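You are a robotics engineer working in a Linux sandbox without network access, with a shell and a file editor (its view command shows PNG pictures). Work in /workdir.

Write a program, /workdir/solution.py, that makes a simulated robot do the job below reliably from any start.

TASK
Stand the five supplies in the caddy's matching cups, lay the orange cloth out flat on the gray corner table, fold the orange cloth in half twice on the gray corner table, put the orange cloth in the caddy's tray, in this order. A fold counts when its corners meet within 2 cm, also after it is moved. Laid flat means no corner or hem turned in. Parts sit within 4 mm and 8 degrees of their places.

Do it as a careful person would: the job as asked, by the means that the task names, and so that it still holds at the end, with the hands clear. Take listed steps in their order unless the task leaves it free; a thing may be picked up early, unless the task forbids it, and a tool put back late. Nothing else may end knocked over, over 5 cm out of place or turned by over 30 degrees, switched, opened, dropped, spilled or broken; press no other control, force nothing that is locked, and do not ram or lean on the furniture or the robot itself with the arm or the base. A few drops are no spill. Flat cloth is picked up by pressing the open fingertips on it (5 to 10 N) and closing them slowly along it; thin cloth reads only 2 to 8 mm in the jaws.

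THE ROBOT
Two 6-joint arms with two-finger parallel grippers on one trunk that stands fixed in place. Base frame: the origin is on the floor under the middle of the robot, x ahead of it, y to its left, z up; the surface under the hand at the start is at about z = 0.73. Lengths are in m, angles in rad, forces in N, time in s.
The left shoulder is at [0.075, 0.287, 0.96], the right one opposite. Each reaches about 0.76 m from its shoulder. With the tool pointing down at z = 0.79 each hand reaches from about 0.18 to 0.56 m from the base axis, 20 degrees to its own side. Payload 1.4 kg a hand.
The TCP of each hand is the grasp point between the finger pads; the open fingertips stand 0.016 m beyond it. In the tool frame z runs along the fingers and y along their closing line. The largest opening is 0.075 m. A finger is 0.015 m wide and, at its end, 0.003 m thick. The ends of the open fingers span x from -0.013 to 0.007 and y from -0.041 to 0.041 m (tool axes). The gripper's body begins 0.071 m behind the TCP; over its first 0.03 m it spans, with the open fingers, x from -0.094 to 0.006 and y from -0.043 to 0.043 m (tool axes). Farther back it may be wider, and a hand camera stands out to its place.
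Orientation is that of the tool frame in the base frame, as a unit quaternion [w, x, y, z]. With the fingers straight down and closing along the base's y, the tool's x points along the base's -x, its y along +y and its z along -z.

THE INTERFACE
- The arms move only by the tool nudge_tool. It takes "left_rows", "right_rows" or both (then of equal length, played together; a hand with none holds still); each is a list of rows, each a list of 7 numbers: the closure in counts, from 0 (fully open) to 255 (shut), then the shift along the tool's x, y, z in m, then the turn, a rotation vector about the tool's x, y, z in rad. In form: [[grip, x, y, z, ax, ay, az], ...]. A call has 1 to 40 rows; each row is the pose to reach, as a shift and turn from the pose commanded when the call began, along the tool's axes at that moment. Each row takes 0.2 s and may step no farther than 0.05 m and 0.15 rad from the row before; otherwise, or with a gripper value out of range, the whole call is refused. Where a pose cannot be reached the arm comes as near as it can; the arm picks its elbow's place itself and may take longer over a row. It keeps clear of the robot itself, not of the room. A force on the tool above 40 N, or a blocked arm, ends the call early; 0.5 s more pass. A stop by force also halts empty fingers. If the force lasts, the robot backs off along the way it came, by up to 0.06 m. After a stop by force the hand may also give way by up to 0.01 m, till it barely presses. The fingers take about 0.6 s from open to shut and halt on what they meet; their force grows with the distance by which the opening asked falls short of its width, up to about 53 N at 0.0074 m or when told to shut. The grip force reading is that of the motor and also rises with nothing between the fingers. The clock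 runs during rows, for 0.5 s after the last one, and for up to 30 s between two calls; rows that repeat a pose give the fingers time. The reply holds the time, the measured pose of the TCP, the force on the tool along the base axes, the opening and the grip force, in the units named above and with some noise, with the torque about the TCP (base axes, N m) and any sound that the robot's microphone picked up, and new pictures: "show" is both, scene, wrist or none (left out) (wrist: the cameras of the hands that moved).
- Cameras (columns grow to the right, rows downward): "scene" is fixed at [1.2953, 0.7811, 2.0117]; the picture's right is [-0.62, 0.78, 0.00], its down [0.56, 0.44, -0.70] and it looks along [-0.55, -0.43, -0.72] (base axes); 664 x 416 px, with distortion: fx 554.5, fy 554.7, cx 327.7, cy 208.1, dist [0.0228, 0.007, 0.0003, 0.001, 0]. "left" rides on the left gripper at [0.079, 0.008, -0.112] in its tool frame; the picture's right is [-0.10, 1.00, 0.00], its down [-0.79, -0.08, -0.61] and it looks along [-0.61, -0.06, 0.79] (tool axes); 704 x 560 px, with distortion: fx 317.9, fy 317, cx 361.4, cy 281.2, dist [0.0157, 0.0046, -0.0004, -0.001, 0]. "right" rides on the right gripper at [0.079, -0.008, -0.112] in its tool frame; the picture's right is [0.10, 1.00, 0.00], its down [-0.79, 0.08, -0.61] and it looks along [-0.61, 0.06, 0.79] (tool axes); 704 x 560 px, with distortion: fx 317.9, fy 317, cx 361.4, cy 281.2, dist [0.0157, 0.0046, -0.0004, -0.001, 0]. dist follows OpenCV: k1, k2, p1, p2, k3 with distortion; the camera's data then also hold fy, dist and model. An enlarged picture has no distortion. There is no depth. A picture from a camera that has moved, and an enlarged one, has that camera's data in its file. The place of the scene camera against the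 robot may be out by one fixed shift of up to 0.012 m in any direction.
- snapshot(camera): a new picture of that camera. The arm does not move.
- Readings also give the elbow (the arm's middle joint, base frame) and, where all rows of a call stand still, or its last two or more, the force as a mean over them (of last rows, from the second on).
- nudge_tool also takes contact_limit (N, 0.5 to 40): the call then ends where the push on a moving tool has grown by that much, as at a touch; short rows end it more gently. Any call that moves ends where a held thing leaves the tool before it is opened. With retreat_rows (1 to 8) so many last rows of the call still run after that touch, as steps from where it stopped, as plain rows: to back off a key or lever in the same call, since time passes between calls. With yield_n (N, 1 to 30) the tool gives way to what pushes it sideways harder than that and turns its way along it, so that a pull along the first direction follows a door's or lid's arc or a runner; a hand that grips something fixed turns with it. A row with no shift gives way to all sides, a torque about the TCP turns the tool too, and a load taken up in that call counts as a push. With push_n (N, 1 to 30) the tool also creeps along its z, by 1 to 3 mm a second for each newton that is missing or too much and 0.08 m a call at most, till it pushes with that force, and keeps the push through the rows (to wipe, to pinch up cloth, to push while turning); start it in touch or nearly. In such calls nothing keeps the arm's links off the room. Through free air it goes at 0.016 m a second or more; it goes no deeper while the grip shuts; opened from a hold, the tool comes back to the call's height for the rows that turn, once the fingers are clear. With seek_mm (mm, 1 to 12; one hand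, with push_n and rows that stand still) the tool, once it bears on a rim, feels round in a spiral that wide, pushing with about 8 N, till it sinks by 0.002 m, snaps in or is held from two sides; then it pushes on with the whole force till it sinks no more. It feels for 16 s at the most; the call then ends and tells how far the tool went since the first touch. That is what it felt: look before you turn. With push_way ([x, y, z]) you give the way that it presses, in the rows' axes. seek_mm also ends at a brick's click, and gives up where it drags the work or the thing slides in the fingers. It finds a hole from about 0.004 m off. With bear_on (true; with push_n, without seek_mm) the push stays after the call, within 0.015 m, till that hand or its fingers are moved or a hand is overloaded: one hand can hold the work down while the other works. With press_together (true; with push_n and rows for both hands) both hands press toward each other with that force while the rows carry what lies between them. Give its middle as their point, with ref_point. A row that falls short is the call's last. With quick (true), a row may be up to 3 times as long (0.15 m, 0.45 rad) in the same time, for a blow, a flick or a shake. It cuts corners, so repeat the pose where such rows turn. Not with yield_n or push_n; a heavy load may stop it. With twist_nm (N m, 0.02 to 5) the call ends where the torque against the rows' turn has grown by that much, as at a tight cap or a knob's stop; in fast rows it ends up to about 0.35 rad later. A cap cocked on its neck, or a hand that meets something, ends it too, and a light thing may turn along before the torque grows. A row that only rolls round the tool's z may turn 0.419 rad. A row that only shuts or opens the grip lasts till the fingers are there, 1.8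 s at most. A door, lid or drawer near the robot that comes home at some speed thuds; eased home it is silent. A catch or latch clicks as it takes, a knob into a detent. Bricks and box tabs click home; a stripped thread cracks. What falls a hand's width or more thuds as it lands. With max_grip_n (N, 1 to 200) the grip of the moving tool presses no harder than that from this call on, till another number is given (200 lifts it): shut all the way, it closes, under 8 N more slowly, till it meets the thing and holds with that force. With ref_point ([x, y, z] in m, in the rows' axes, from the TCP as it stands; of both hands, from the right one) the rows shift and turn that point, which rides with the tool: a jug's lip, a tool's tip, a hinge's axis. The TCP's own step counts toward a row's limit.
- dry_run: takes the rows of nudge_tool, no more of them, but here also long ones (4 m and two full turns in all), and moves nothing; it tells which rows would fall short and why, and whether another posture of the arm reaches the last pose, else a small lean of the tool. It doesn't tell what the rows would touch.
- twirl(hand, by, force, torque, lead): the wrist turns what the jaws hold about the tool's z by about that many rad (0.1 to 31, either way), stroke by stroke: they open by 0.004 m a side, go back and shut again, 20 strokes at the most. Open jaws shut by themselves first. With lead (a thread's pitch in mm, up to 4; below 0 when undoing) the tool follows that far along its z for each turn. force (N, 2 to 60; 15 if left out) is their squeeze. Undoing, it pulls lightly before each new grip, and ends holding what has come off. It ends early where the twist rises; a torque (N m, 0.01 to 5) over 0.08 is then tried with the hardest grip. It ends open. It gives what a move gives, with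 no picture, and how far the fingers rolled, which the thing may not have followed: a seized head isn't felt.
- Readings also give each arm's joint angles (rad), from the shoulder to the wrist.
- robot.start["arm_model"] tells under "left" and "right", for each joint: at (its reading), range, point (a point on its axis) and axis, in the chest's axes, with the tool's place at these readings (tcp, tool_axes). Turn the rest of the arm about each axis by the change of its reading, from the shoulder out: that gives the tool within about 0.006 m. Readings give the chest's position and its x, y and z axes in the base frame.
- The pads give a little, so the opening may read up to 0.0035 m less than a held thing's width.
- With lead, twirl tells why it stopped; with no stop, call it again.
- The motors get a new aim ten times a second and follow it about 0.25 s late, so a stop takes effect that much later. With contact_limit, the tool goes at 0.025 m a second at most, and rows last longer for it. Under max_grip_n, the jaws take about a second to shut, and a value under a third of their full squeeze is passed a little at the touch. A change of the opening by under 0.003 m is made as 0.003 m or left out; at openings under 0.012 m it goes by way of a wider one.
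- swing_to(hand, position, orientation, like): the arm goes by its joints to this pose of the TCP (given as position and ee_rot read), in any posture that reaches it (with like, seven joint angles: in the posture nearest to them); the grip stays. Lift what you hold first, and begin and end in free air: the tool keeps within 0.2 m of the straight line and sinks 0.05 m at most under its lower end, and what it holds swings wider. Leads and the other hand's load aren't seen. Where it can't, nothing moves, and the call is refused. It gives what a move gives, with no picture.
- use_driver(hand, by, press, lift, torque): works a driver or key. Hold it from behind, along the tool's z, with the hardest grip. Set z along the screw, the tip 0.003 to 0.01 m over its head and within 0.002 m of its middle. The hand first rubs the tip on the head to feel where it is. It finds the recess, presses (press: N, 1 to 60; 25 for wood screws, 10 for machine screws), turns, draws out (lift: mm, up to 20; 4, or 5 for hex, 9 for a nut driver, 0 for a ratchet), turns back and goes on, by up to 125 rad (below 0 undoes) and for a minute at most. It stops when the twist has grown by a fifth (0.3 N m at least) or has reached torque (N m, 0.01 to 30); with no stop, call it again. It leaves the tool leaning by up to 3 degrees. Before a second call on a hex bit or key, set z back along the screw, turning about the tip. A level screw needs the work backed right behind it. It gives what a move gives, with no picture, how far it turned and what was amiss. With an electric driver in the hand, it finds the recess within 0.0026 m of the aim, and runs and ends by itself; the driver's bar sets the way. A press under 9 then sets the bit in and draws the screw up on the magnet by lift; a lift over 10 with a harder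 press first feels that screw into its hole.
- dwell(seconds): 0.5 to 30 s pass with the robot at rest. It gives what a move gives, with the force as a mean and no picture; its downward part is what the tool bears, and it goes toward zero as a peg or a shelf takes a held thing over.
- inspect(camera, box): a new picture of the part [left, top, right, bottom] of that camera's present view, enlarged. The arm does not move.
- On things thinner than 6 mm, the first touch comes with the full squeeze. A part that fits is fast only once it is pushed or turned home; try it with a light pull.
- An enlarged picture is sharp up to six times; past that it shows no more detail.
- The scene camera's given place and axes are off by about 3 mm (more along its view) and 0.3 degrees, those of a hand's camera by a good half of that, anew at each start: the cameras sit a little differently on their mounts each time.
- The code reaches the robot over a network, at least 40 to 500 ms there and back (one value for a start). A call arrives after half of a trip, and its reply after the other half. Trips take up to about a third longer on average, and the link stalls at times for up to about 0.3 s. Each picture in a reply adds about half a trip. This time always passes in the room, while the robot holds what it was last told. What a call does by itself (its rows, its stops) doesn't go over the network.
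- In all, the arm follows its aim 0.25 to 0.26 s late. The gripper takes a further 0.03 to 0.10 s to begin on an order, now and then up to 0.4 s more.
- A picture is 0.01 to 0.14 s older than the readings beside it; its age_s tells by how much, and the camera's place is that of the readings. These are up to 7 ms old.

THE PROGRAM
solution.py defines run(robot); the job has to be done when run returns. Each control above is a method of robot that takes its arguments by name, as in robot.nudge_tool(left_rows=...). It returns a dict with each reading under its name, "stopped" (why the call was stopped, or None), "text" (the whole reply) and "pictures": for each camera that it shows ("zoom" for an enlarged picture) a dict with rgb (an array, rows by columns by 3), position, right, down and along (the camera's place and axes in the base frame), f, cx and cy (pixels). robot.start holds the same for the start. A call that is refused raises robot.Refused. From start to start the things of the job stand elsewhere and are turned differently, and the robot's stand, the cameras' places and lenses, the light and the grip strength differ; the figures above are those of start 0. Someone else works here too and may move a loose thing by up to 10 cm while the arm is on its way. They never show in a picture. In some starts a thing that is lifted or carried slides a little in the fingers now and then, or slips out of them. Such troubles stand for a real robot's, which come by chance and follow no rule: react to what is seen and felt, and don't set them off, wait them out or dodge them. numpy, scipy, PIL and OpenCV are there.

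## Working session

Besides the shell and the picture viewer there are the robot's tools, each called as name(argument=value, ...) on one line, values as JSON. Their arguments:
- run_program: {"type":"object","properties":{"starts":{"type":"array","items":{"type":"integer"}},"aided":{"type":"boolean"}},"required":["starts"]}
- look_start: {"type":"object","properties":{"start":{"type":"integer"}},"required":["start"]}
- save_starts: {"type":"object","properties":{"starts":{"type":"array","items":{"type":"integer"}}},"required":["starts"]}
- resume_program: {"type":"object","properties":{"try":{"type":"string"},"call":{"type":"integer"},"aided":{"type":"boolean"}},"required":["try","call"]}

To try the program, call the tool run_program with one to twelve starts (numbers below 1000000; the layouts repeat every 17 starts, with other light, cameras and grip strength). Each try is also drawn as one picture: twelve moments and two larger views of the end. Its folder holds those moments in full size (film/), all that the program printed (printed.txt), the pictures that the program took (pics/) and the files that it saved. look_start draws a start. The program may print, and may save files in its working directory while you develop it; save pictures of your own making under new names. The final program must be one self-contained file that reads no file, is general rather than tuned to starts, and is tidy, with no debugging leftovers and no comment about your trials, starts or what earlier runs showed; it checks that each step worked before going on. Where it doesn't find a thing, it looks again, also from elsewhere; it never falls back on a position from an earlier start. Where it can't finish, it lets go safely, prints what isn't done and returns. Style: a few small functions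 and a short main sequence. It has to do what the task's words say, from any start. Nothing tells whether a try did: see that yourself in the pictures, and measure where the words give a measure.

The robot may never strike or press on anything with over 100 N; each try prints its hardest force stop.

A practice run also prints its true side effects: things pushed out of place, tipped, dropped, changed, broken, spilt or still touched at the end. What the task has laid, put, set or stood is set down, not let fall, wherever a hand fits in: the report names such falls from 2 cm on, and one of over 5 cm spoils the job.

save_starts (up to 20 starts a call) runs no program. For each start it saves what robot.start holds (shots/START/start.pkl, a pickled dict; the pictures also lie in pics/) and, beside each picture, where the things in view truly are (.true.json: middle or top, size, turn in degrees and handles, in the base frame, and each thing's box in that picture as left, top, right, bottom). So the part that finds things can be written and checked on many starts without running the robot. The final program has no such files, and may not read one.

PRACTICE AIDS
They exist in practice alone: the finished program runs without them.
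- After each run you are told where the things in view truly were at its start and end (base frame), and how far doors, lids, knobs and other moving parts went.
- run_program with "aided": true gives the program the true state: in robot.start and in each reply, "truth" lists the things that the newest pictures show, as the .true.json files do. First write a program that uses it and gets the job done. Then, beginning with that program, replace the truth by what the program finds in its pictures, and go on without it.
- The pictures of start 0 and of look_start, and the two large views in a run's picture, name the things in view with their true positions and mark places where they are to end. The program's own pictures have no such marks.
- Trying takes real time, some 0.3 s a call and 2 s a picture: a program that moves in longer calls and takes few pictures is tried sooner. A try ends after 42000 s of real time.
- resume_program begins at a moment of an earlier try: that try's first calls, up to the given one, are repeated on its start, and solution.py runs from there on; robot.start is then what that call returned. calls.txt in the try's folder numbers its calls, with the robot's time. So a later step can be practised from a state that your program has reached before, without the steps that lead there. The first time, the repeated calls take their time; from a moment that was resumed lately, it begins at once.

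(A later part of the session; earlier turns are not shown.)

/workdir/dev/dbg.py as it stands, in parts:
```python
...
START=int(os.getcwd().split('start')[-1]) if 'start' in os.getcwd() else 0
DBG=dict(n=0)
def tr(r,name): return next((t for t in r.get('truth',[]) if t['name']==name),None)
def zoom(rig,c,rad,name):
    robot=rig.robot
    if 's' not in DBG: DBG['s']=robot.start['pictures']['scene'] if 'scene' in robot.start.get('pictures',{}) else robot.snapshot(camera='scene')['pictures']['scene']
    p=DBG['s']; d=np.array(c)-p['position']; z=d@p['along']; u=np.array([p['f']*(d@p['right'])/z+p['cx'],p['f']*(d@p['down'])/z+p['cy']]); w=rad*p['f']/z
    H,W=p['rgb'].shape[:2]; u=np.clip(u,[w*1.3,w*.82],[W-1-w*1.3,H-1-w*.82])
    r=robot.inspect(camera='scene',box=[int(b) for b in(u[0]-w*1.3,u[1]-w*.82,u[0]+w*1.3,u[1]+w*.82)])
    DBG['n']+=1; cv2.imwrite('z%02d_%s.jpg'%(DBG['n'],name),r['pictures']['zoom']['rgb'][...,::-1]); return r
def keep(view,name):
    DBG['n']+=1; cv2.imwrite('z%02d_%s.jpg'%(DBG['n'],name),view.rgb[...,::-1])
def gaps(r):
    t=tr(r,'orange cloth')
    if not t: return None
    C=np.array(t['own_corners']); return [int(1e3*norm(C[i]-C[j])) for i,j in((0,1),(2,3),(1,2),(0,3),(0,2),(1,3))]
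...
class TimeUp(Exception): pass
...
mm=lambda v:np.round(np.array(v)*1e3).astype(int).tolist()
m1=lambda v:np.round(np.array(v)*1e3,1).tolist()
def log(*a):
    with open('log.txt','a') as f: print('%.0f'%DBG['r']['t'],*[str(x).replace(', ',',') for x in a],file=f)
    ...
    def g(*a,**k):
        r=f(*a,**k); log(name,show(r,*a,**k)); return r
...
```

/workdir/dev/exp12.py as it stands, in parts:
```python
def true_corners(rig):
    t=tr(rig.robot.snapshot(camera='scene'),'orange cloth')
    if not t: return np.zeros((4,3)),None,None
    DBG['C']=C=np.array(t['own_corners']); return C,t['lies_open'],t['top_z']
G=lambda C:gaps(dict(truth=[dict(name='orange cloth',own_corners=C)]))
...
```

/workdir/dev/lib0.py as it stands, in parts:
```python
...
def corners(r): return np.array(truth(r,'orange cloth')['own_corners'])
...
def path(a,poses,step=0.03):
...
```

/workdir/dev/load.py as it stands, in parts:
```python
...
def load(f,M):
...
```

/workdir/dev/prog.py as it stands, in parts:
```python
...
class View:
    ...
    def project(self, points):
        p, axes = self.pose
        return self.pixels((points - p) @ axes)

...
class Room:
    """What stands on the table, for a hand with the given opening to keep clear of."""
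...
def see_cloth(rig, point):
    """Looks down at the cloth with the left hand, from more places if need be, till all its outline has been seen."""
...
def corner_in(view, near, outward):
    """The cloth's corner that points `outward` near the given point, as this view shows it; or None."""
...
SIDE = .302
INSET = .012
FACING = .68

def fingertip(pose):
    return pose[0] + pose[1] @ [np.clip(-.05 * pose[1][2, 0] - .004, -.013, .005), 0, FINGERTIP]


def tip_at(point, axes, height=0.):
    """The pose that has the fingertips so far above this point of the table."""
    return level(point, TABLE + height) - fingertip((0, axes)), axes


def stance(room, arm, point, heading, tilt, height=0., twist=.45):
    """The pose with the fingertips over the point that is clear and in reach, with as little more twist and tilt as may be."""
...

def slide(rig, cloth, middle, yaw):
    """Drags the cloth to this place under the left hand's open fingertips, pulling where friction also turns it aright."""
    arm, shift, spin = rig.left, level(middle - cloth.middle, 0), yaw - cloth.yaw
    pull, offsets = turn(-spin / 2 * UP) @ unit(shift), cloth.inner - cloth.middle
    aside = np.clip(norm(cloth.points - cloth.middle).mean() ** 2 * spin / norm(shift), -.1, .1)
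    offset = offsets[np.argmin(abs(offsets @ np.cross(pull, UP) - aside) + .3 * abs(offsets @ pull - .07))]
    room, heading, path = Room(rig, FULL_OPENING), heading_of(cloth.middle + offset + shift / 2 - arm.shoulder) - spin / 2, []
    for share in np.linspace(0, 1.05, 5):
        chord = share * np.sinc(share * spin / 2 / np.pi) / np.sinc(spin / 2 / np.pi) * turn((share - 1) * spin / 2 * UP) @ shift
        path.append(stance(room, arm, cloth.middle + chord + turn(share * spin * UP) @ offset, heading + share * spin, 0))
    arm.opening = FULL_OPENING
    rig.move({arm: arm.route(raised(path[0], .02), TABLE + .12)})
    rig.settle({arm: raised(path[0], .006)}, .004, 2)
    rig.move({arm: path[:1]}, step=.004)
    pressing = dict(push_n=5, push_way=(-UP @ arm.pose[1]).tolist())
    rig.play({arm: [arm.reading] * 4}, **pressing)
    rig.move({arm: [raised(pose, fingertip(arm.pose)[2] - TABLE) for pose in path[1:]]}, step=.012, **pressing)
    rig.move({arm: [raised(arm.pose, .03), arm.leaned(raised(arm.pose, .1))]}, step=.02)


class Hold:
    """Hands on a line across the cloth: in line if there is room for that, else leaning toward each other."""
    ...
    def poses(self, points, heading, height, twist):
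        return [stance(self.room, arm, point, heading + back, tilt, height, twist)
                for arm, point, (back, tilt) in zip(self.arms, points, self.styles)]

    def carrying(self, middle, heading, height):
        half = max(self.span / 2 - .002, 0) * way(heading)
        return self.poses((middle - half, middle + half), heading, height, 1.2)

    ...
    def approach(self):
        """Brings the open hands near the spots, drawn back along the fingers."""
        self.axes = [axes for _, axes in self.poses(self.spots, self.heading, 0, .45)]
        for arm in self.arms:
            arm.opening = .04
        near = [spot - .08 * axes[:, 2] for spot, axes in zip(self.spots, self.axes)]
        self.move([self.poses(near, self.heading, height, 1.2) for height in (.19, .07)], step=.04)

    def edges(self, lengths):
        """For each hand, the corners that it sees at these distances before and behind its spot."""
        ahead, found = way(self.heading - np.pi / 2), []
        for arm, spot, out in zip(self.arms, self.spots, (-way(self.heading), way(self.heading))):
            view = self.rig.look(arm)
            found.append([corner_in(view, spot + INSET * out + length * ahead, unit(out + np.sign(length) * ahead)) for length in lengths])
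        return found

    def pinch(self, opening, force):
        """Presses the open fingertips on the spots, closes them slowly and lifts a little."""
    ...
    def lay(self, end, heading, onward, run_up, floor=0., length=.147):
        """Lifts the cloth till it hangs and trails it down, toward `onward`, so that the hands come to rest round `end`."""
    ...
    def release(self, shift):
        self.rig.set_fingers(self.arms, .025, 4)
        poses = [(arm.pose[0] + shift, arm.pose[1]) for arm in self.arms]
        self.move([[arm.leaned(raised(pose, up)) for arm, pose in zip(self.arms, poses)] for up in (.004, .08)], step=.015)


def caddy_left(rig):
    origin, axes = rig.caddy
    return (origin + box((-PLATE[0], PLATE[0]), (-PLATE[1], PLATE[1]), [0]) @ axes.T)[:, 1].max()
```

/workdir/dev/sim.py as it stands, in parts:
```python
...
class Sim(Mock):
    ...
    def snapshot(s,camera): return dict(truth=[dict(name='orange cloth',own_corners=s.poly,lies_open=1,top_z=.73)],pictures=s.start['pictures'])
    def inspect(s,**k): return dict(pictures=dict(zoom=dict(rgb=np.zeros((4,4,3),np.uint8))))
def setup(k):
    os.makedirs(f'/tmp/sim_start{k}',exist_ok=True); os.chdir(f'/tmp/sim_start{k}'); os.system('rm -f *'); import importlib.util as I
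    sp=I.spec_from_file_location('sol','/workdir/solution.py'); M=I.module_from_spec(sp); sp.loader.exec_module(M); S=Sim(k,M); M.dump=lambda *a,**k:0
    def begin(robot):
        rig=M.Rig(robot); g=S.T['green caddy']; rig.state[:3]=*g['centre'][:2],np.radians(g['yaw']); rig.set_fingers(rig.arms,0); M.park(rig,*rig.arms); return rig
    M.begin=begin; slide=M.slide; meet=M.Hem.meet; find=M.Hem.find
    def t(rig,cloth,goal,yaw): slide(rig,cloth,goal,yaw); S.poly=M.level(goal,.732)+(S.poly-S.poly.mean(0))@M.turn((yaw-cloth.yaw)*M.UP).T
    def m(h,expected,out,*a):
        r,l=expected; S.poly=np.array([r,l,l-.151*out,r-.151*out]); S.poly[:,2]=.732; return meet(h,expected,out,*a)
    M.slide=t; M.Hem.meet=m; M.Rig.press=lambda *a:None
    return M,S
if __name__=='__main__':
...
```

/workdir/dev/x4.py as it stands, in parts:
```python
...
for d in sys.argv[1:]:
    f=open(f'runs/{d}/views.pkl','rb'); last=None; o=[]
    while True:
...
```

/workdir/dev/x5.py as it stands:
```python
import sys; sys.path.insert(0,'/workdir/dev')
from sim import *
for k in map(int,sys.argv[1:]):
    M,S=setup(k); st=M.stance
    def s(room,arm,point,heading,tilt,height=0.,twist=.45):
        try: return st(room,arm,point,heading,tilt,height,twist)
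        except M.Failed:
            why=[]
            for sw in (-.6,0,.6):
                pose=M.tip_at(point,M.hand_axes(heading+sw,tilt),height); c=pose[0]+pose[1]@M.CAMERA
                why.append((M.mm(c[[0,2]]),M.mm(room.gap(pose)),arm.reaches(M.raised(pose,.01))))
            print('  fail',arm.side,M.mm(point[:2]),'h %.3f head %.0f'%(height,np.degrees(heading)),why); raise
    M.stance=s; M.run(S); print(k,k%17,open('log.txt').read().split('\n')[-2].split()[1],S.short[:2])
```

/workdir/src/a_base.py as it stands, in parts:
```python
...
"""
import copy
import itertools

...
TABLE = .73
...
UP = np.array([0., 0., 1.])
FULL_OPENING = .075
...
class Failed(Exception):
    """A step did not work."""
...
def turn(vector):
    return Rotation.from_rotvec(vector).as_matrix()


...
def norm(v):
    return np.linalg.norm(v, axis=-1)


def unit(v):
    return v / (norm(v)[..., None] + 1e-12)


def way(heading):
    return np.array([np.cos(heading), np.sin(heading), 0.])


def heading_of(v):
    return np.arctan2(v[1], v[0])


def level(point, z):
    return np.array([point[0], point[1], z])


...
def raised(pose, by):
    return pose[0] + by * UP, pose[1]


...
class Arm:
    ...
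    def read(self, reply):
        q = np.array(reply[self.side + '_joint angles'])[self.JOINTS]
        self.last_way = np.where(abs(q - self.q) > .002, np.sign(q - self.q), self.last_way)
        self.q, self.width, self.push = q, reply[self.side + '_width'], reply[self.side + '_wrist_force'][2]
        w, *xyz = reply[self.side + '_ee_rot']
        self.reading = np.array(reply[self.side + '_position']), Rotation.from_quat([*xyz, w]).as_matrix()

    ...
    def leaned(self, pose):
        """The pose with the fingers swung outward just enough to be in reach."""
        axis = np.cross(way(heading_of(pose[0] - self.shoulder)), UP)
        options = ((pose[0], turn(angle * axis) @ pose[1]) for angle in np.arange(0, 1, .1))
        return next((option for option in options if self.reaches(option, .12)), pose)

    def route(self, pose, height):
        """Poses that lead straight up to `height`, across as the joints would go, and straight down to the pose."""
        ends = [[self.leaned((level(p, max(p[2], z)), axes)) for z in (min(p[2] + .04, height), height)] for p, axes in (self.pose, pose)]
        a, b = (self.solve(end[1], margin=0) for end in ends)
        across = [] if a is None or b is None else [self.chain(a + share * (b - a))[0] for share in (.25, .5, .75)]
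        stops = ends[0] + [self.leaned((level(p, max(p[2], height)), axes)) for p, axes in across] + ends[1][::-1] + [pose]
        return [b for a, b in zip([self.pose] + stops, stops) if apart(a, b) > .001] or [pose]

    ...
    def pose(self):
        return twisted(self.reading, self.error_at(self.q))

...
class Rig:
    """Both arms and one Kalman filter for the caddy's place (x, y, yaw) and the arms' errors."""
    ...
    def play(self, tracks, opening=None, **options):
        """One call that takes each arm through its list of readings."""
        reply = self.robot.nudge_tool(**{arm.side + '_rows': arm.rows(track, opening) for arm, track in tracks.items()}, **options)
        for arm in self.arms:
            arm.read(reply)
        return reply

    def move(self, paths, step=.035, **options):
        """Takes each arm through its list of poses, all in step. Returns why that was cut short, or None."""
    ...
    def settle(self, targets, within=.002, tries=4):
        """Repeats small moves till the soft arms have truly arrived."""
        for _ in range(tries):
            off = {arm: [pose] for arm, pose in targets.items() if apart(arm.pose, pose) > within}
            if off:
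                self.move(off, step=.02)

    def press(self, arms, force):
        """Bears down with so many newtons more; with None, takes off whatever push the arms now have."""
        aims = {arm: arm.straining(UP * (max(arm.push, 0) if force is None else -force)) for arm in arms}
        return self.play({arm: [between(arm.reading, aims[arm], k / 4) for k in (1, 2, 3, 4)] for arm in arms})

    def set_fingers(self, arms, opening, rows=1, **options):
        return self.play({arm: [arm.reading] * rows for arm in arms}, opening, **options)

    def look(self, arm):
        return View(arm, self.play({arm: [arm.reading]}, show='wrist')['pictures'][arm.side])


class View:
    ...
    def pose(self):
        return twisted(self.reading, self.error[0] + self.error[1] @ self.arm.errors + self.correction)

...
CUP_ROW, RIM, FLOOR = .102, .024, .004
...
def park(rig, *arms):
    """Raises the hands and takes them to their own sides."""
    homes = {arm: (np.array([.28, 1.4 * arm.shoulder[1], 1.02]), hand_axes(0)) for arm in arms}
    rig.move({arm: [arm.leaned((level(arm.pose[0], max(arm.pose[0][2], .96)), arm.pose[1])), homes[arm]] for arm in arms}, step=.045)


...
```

View /workdir/dev/s1.png

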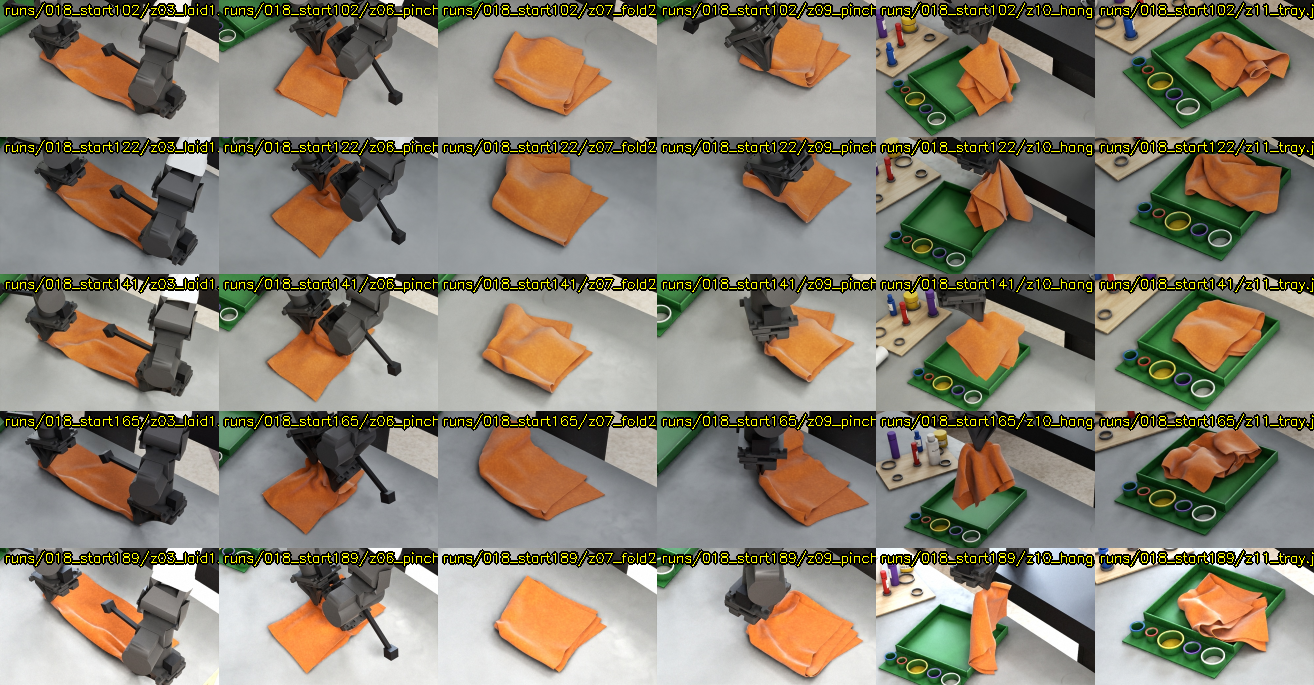

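```bash
cd /workdir; which gcc cc g++ clang tcc; python -c "import numba" 2>&1 | tail -1; cat > dev/w4.py <<'E'
import sys; sys.path[:0]=['dev']
import prog as M; from prog import *; from load import *
ims=[]
for a in sys.argv[2:]:
    d,t0,t1=a.split(':'); es=[e for e in load(f'runs/{d}/views.pkl',M) if float(t0)<=e['t']<=float(t1)]
    for e in es:
        v=e['view']; im=v.rgb.copy(); t=next((t for t in e['truth'] or [] if t['name']=='orange cloth'),None)
        if t:
            for i,p in enumerate(v.project(np.array(t['own_corners']))): cv2.circle(im,tuple(np.clip(p,-999,2000).round().astype(int).tolist()),4,[(255,0,255),(0,255,0),(0,0,255),(0,255,255)][i],1)
        im=im[40:340,170:560].copy(); cv2.putText(im,f"{d[9:]} {v.arm.side[0]} {e['t']:.0f}",(3,14),0,.5,(255,255,0),1); ims.append(im)
n=int(sys.argv[1]); ims+=[ims[0]*0]*(-len(ims)%n); im=np.vstack([np.hstack(ims[i:i+n]) for i in range(0,len(ims),n)]); s=min(1,1400/im.shape[1])
cv2.imwrite('dev/s1.png',cv2.resize(im,None,fx=s,fy=s,interpolation=cv2.INTER_AREA)[...,::-1])
E
python dev/w4.py 4 019_start72:95:140 019_start109:92:133
```

```text
ModuleNotFoundError: No module named 'numba'which: no gcc in (/usr/local/sbin:/usr/local/bin:/usr/sbin:/usr/bin:/sbin:/bin)
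which: no cc in (/usr/local/sbin:/usr/local/bin:/usr/sbin:/usr/bin:/sbin:/bin)
which: no g++ in (/usr/local/sbin:/usr/local/bin:/usr/sbin:/usr/bin:/sbin:/bin)
which: no clang in (/usr/local/sbin:/usr/local/bin:/usr/sbin:/usr/bin:/sbin:/bin)
which: no tcc in (/usr/local/sbin:/usr/local/bin:/usr/sbin:/usr/bin:/sbin:/bin)
```

View /workdir/dev/s1.png

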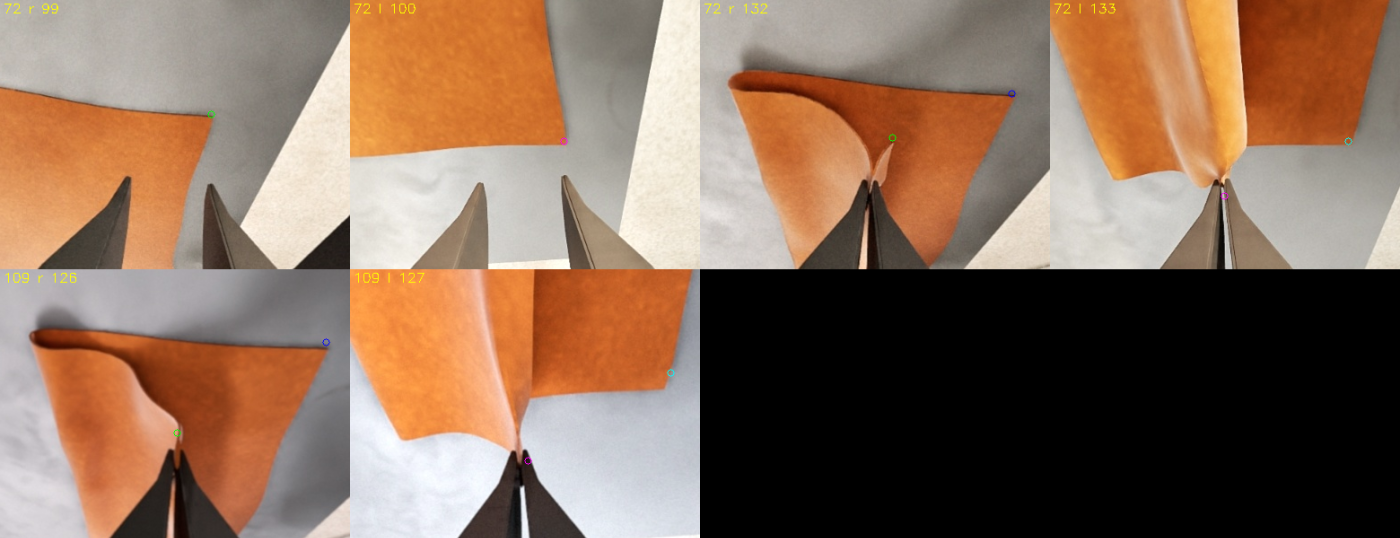

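```bash
cd /workdir
python dev/w4.py 4 019_start109:176:222 019_start189:0:0 2>/dev/null || python dev/w4.py 4 019_start109:176:222 018_start189:150:215
```

```text
(no output)
```

View /workdir/dev/s1.png

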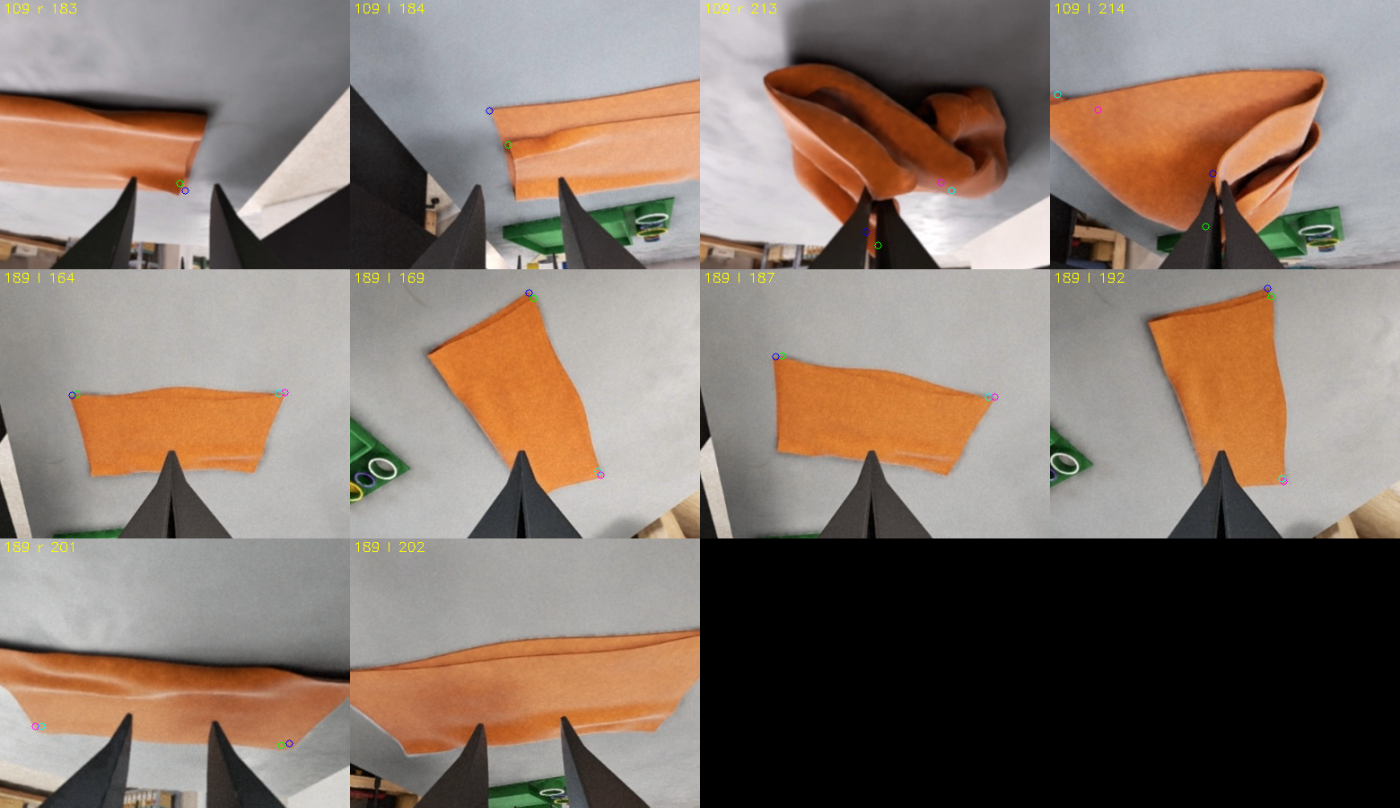

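```bash
cd /workdir; sed -n 14,68p dev/exp11.py
```

```text
    if st or not ok: log('MOVE',ok,st)
    return st
Hold.move=_m
wrap('plan',lambda r,P:(P.supply.colour,mm(P.supply.place[:3]),len(P.spots),round(float(r[0]),1),r[2]),Planner)
def centred(rig,cloth,force,op=.04):
    C=cloth.corners; a,b=(C[0]+C[1])/2,(C[2]+C[3])/2; v=unit(b-a); hold=Hold(rig,(rig.right,rig.left),[a+INSET*v,b-INSET*v],heading_of(v)); hold.approach()
    E=hold.edges((-.151,.151)); o=[]
    for i,(e,s) in enumerate(zip(E,(1,-1))):
        if e[0] is not None and e[1] is not None: new=(e[0]+e[1])/2+s*INSET*v; o+=[mm((new-hold.spots[i])[:2]),mm(norm(e[0]-e[1]))]; hold.spots[i]=new
        else: o+=['blind',[x is None for x in e]]
    hold.pinch(op,force); E=hold.edges((-.125,.125)); ah=way(hold.heading-np.pi/2)
    log(' hover',*o,'pinched',[[None if c is None else mm((c-fingertip(a.pose))@ah) for c in e] for a,e in zip(hold.arms,E)],'off',[mm((fingertip(a.pose)-s)@ah) for a,s in zip(hold.arms,hold.spots)])
    return hold
def place_cloth(rig,cloth,goal,yaw,within,name):
    for _ in range(2):
        if norm((cloth.middle-goal)[:2])<within and abs(cloth.yaw-yaw)<.17: break
        slide(rig,cloth,goal,yaw); cloth=see_cloth(rig,goal); show_cloth(rig,cloth,name+str(mm(goal[:2])).replace(' ',''))
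    return cloth
def swing(rig,pivot):
    R,L=rig.right,rig.left; rig.set_fingers([R],.025,4); rig.move({R:[raised(R.pose,.01),R.leaned(raised(R.pose,.08))]},step=.015); park(rig,R)
    tip,ax=fingertip(L.pose),L.pose[1]; path=[L.leaned(tip_at(pivot+turn(-a*UP)@(tip-pivot),turn(-a*UP)@ax,.008)) for a in np.linspace(0,np.pi/2,7)[1:]]
    st=rig.move({L:path},step=.012); rig.set_fingers([L],.025,4); rig.move({L:[raised(L.pose,.01),L.leaned(raised(L.pose,.08))]},step=.015); st and log('swing',st)
def run_cloth(robot,var):
    global FACING; FACING=(.68,.55)[START%2]
    rig=begin(robot); R,L=rig.right,rig.left
    for s in rig.supplies: s.done=True
    cloth=see_cloth(rig,[.5,.33]); show_cloth(rig,cloth,'start'); y0=np.clip(caddy_left(rig)+.12,.09,.19); xe=.42-.2*(y0-.1)
    cloth=place_cloth(rig,cloth,np.array([.41,y0+.14,TABLE]),0,.03,'slid'); park(rig,L)
    hold=centred(rig,cloth,8); end=np.array([xe,y0+.135,TABLE]); hold.lay(end,np.pi/2,way(0),.04); truth_note(rig,'laid1',end-[.07,0,0])
    pivot=end-[.075,.058,0]; swing(rig,pivot); cloth=see_cloth(rig,pivot+[.058,0,0]); show_cloth(rig,cloth,'one')
    cloth=place_cloth(rig,cloth,np.array([xe-.017,y0+.077,TABLE]),0,.03,'slid'); park(rig,L)
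    hold=centred(rig,cloth,(10,15)[var%2],(.04,.04,.055)[var%3]); mid=np.mean(hold.spots,0); truth_note(rig,'pinch2',mid)
    end=np.array([xe-.01,y0+.077,TABLE]); hold.lay(end,np.pi/2,way(0),.04); hold.release(way(0)*.005); park(rig,R,L); truth_note(rig,'fold2',end-[.07,0,0],.15)
    cloth=see_cloth(rig,end-[.07,0,0]); show_cloth(rig,cloth,'two'); park(rig,L)
    C=cloth.corners; o,a=rig.caddy; tray=o+a@[0,-.035,0]; kind=var//2%3; length=.14
    if kind==0: spot=(C[1]+C[2])/2-.012*way(cloth.yaw); h=cloth.yaw+np.pi/2; outs=[a[:,0],-a[:,0],-a[:,1]]
    elif kind==1: spot=C[1]+.03*unit(C[3]-C[1]); h=cloth.yaw+np.pi/4; length=.18; outs=[unit(a@[s,-1,0]) for s in(1,-1)]
    else: spot=(C[0]+C[1])/2+.012*way(cloth.yaw+np.pi/2); h=cloth.yaw; outs=[a[:,0],-a[:,0],-a[:,1]]
    for arm,back,out,side in itertools.product((R,L),(0,-np.pi),outs,(1,-1)):
        hold=Hold(rig,(arm,),[spot],h+back); h2=heading_of(side*np.cross(UP,out)); end=tray+(length-(.075,.107)[kind==1])*out
        try: hold.poses([spot],h+back,0,.16); hold.poses([end],h2,.012,.16); hold.poses([end-length*out],h2,length,.16)
        except Failed: continue
        log('transfer',kind,arm.side,round(h+back,2),round(h2,2),out.round(1)); hold.approach(); hold.pinch(.04,12); truth_note(rig,'pinch3',spot,.15)
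        _l=rig.settle; mv=hold.move
        def m(stops,**k):
            mv(stops,**k)
            if k.get('step')==.025: truth_note(rig,'hang',fingertip(arm.pose)-.08*UP,.2)
        hold.move=m; hold.lay(end,h2,out,.03 if abs(out@a[:,0])>.9 else .012,FLOOR,length); hold.release(0); park(rig,arm); truth_note(rig,'tray',o,.17); break
    else: log('no transfer')
def run(robot):
    k=START//17; DBG['cap']=600 if k<3 else 450
    try:
        if k<3: run_supplies(robot)
        else: run_cloth(robot,k)
    except (TimeUp,Failed) as e: print('ended',repr(e))
```

```bash
cd /workdir; python - <<'E'
s=open('src/f_cloth.py').read()
a=s.index("def slide("); b=s.index("    arm.opening = FULL_OPENING\n    rig.move({arm: arm.route(raised(path[0]")
s=s[:a]+'''def slide_path(rig, cloth, middle, yaw):
    """The left hand's poses that drag the cloth to this place, from a spot where friction also turns it aright."""
    arm, room, shift, spin = rig.left, Room(rig, FULL_OPENING), level(middle - cloth.middle, 0), yaw - cloth.yaw
    pull, offsets = turn(-spin / 2 * UP) @ unit(shift), cloth.inner - cloth.middle
    aside = np.clip(norm(cloth.points - cloth.middle).mean() ** 2 * spin / norm(shift), -.1, .1)
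    for less, lead in (1, .07), (1, 0), (.6, 0), (.3, -.05), (0, .1):
        offset = offsets[np.argmin(abs(offsets @ np.cross(pull, UP) - less * aside) + .3 * abs(offsets @ pull - lead))]
        heading, path = heading_of(cloth.middle + offset + shift / 2 - arm.shoulder) - spin / 2, []
        with contextlib.suppress(Failed):
            for share in np.linspace(0, 1.05, 5):
                chord = share * np.sinc(share * spin / 2 / np.pi) / np.sinc(spin / 2 / np.pi) * turn((share - 1) * spin / 2 * UP) @ shift
                path.append(stance(room, arm, cloth.middle + chord + turn(share * spin * UP) @ offset, heading + share * spin, 0))
            return path
    raise Failed('the cloth is out of reach')


def slide(rig, cloth, middle, yaw):
    """Drags the cloth to this place under the left hand's open fingertips."""
    arm, path = rig.left, slide_path(rig, cloth, middle, yaw)
'''+s[b:]
s=s.replace("FACING = .68","FACING = .6")
open('src/f_cloth.py','w').write(s)
s=open('src/a_base.py').read()
s=s.replace("import copy\n","import contextlib\nimport copy\n")
open('src/a_base.py','w').write(s)
E
cat > dev/exp13.py <<'E'
def true_corners(rig):
    t=tr(rig.robot.snapshot(camera='scene'),'orange cloth')
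    if not t: return np.zeros((4,3)),None,None
    DBG['C']=C=np.array(t['own_corners']); return C,t['lies_open'],t['top_z']
G=lambda C:gaps(dict(truth=[dict(name='orange cloth',own_corners=C)]))
def show_cloth(rig,cloth,name): log(name,'sides',mm(cloth.sides),'mid',mm(cloth.middle[:2]),'yaw %.0f'%np.degrees(cloth.yaw)); keep(DBG['v'],name)
_mv=Hold.move
def _m(self,stops,**k):
    st=_mv(self,stops,**k)
    if st: log('MOVE',st[:70])
    return st
Hold.move=_m
def place_cloth(rig,cloth,goal,yaw,within,name):
    for _ in range(2):
        if norm((cloth.middle-goal)[:2])<within and abs(cloth.yaw-yaw)<.17: break
        slide(rig,cloth,goal,yaw); cloth=see_cloth(rig,goal); show_cloth(rig,cloth,name)
    return cloth
def vecs(rig,name,c,rad=.17,quiet=False):
    t=tr(zoom(rig,c,rad,name),'orange cloth')
    if not t: return log(name,None)
    C=np.array(t['own_corners']); g=G(C); DBG['C']=C
    o=[mm(C[i]-C[j]) for i,j in((1,2),(0,3))] if g[0]>100 else [max(g)]+[(int(i),*mm(C[i]-C.mean(0))) for i in np.argsort(-C[:,2])]
    if not quiet: log(name,*o,'z',mm(C[:,2]-TABLE),'top',mm(t['top_z']-TABLE))
    return C
class Hem(Hold):
    def __init__(s,rig,right,left,loop,inset,margin,opening):
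        s.across=unit(level(left-right,0)); s.out=-np.cross(s.across,UP); s.corners=[right,left]; s.inward=[s.across,-s.across]; s.loop=loop; s.opening=opening
        s.want=[(.012 if loop else inset,margin+opening/2),(inset,margin+opening/2)]
        super().__init__(rig,(rig.right,rig.left),s.places(s.corners,s.want),heading_of(s.across))
    def places(s,corners,grips): return [c+a*i-d*s.out for c,i,(a,d) in zip(corners,s.inward,grips)]
    def find(s,corners):
        seen=[corner_in(s.rig.look(arm),c,unit(s.out-i)) for arm,c,i in zip(s.arms,corners,s.inward)]
        off=[None if c is None else level(c-o,0) for c,o in zip(seen,corners)]; s.note=[None if o is None else mm(o[:2]) for o in off]
        good=[o for o in off if o is not None] or [np.zeros(3)]; off=[good[0] if o is None else o for o in off]
        if s.loop: off[0]=off[0]+((off[1]-off[0])@s.across)*s.across
        return [c+o for c,o in zip(corners,off)]
    def take(s,force):
        rig=s.rig; s.approach(); s.corners=s.find(s.corners); s.spots=s.places(s.corners,s.want)
        above=lambda h:[tip_at(p,ax,h) for p,ax in zip(s.spots,s.axes)]
        for arm in s.arms: arm.opening=s.opening
        s.move([above(.028),above(.015)],step=.02); rig.settle(dict(zip(s.arms,above(.012))),.0025,3); s.move([above(0)],step=.004); rig.press(s.arms,force)
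        s.grips=[((fingertip(a.pose)-c)@i,(c-fingertip(a.pose))@s.out+s.opening/2) for a,c,i in zip(s.arms,s.corners,s.inward)]; n=0; F=[float(a.push) for a in s.arms]
        while rig.set_fingers(s.arms,0,max(1,int(s.arms[0].opening/.005)),max_grip_n=200)['stopped'] and n<3:
            n+=1
            for a in s.arms: a.opening=max(a.width-.004,0)
            rig.press(s.arms,force)
        s.spots=[fingertip(a.pose) for a in s.arms]; s.span=norm((s.spots[0]-s.spots[1])[:2]); rig.press(s.arms,-force)
        s.move([above(.045)],step=.012); log(' take',s.note,'grips',mm(s.grips),'F',F,'stops',n,m1([a.width for a in s.arms]),'span',mm(s.span))
    def via(s,stops,step=.02): s.move([s.carrying(p,s.heading,h) for p,h in stops],step=step)
    def put(s,corners,iron,floor=0):
        rig=s.rig; T=s.places(corners,s.grips); over=max(norm(T[1]-T[0])-s.span+.001,0); k=1 if s.loop else .5; T[0]=T[0]+over*k*s.across; T[1]=T[1]-over*(1-k)*s.across
        at=lambda h,b:s.poses([t+b*s.out for t in T],s.heading,floor+h,1.2)
        s.move([at(.032,0),at(.026,.008),at(.012,0)],step=.01); rig.settle(dict(zip(s.arms,at(.009,0))),.002,3); left=[mm((fingertip(a.pose)-t)[:2]) for a,t in zip(s.arms,T)]
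        if iron: s.move([at(0,0)],step=.004); rig.press(s.arms,iron)
        op=s.opening+.006; side=lambda a:a.pose[1][:,1]*np.sign(a.pose[1][:,1]@s.out); F=[float(a.push) for a in s.arms]
        rig.play({a:[(a.reading[0]+level(side(a),0)*op/2*min(k+1,10)/10,a.reading[1]) for k in range(1,11)] for a in s.arms},op)
        log(' put over',mm(over),'left',left,'F',F,'went',[mm((fingertip(a.pose)-t)@s.out) for a,t in zip(s.arms,T)])
        if iron: rig.press(s.arms,-iron)
        s.move([[a.leaned(raised(a.pose,up)) for a in s.arms] for up in(.03,.08)],step=.015)
def hem(rig,cloth,loop,inset,margin,opening,force,name):
    C=cloth.corners; h=Hem(rig,C[0],C[3],loop,inset,margin,opening); h.take(force); vecs(rig,name+'_up',np.mean(h.spots,0)); return h
def fold(rig,cloth,loop,P,force,iron,x0,name):
    h=hem(rig,cloth,loop,*P,force,name); ah=-h.out; m=np.mean(h.spots,0); at=lambda x:m+(x-m[0])/ah[0]*ah; D=np.mean(h.grips,0)[1]; L=SIDE-D
    h.via([(m,.1),(m,.19),(at(x0-.045),L+.025),(at(x0-.045),L+.025)],.025)
    h.via([(at(x0-.01),L+.002),(at(x0+.03),L-.03),(at(x0+.165),L-.165)],.015); vecs(rig,name+'_mid',at(x0+.08))
    h.via([(at(x0+.14),.07),(at(x0+.09),.05)],.015)
    C=[c+at(x0)-m-D*h.out+h.opening/2*h.out for c in h.corners]; C=h.find(C); log(' found',h.note)
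    h.put(C,iron); park(rig,*h.arms); vecs(rig,name,at(x0+.07)); return at(x0+.07)
def drape(rig,cloth,insets,force,op,end,name):
    C=cloth.corners; a,b=(C[0]+C[1])/2,(C[2]+C[3])/2; v=unit(b-a); hold=Hold(rig,(rig.right,rig.left),[a+insets[0]*v,b-insets[1]*v],heading_of(v)); hold.approach()
    for i,e in enumerate(hold.edges((-.151,.151))):
        if e[0] is not None and e[1] is not None: hold.spots[i]=hold.spots[i]+(((e[0]+e[1])/2-hold.spots[i])@way(hold.heading-np.pi/2))*way(hold.heading-np.pi/2)
    hold.pinch(op,force); hold.lay(end,np.pi/2,way(0),.04); hold.release(way(0)*.003); park(rig,*hold.arms); vecs(rig,name,end-[.07,0,0]); return end-[.07,0,0]
def cycles(rig,mid,plans):
    for P,force,iron in plans:
        cloth=see_cloth(rig,mid); park(rig,rig.left); C0=DBG['C']; log('CYCLE',mm(P),force,iron)
        h=hem(rig,cloth,False,*P,force,'cyc'); h.put(h.corners,iron); C=vecs(rig,'back',mid,.2,True); log(' moved',[mm((C-C0)[i,:2]) for i in(1,2,0,3)]); park(rig,rig.right)
PARAMS=[(.02,.019,.04),(.02,.01,.046),(.02,.017,.058)]
def run_cloth(robot,k):
    rig=begin(robot); R,L=rig.right,rig.left; mode=k%4; P=PARAMS[k//4%3]; iron=5
    for s in rig.supplies: s.done=True
    cloth=see_cloth(rig,[.5,.33]); y0=np.clip(caddy_left(rig)+.085,.09,.155); x0=.27; log('mode',mode,mm(P))
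    cloth=place_cloth(rig,cloth,np.array([.41,y0+.14,TABLE]),0,.035,'slid'); park(rig,L)
    mid=fold(rig,cloth,False,P,8,iron,x0,'fold1') if mode==1 else drape(rig,cloth,(.012,.012),8,.04,np.array([.42,y0+.135,TABLE]),'fold1')
    if mode==0: return cycles(rig,mid,[(P,12,5),(P,7,3),(P,18,0),((.03,*P[1:]),12,8),(P,12,5)])
    cloth=see_cloth(rig,mid); goal=np.array([.405,y0+.077,TABLE])
    slide(rig,cloth,goal,-np.pi/2); cloth=see_cloth(rig,goal); show_cloth(rig,cloth,'turned')
    if cloth.sides[0]<.2: raise Failed('not turned')
    cloth=place_cloth(rig,cloth,goal,0,.025,'slid'); park(rig,L); vecs(rig,'strip',goal)
    mid=drape(rig,cloth,(.008,.028),14,P[2],np.array([.42,y0+.077,TABLE]),'fold2') if mode==3 else fold(rig,cloth,True,P,13,iron,x0,'fold2')
    cloth=see_cloth(rig,mid); show_cloth(rig,cloth,'two'); park(rig,L)
    h=hem(rig,cloth,True,*P,18,'carry'); o,a=rig.caddy; D=np.mean(h.grips,0)[1]; m=np.mean(h.spots,0); length=.145-D
    edge=o+a@[0,-.035-.072,0]; out=-a[:,1]; across=-a[:,0]; head=heading_of(across); W=(h.corners[1]-h.corners[0])@h.across; C=[edge-W/2*across,edge+W/2*across]
    h.out,h.across,h.inward,old=out,across,[across,-across],h.heading; end=np.mean(h.places(C,h.grips),0); start=end-(length+.01)*out; hang=length+.055
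    h.move([h.carrying(m,old,hang*.6),h.carrying(m,old,hang)]+[h.carrying(m+t*(start-m),old+t*(head-old),hang) for t in(.25,.5,.75,1,1)],step=.025); h.heading=head
    vecs(rig,'hang',start); h.via([(end-length*out,FLOOR+length),(end-.02*out,FLOOR+.04)],.012); h.put(C,iron,FLOOR); park(rig,R,L); vecs(rig,'tray',o)
def run(robot):
    DBG['cap']=470
    try: run_cloth(robot,START//17)
    except (TimeUp,Failed) as e: print('ended',repr(e))
E
python - <<'E'
s=open('/workdir/dev/sim.py').read()
a=s.index("    M.begin=begin;"); b=s.index("    return M,S")
s=s[:a]+'''    M.begin=begin; slide=M.slide; find=M.Hem.find; drape=M.drape
    def t(rig,cloth,goal,yaw): slide(rig,cloth,goal,yaw); S.poly=M.level(goal,.732)+(S.poly-S.poly.mean(0))@M.turn((yaw-cloth.yaw)*M.UP).T
    def rect(r,l,v): S.poly=np.array([r,l,l+v,r+v]); S.poly[:,2]=.732
    def m(h,C):
        if hasattr(h,'grips'): rect(*C,-.145*h.out)
        return find(h,C)
    def d(rig,cloth,*a):
        mid=drape(rig,cloth,*a); w=cloth.sides[1]/2; rect(mid+[-.07,-w,0],mid+[-.07,w,0],np.array([.145,0,0])); return mid
    M.slide=t; M.Hem.find=m; M.drape=d; M.Rig.press=lambda *a:None
'''+s[b:]
s=s.replace("def inspect(s,**k): return dict(","def inspect(s,**k): return dict(truth=s.snapshot(0)['truth'],")
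open('/workdir/dev/sim.py','w').write(s)
E
dev/mk.sh; cat dev/prog.py dev/dbg.py dev/sup.py dev/exp13.py > solution.py; python dev/lint.py solution.py
python - <<'E'
print([ (k,l,17*k+l) for k,l in zip(range(12),(0,1,2,5,7,10,12,13,15,16,9,14))])
E
python dev/x5.py 0 18 36 56 75 95 114 132 151 169 179 201 2>&1 | tail -40
```

```text
[(0, 0, 0), (1, 1, 18), (2, 2, 36), (3, 5, 56), (4, 7, 75), (5, 10, 95), (6, 12, 114), (7, 13, 132), (8, 15, 151), (9, 16, 169), (10, 9, 179), (11, 14, 201)]
0 0 moved []
18 1 tray []
36 2 tray []
56 5 tray []
75 7 moved []
95 10 tray []
114 12 tray []
132 13 tray []
151 15 moved []
169 16 tray []
179 9 tray []
201 14 tray []
```

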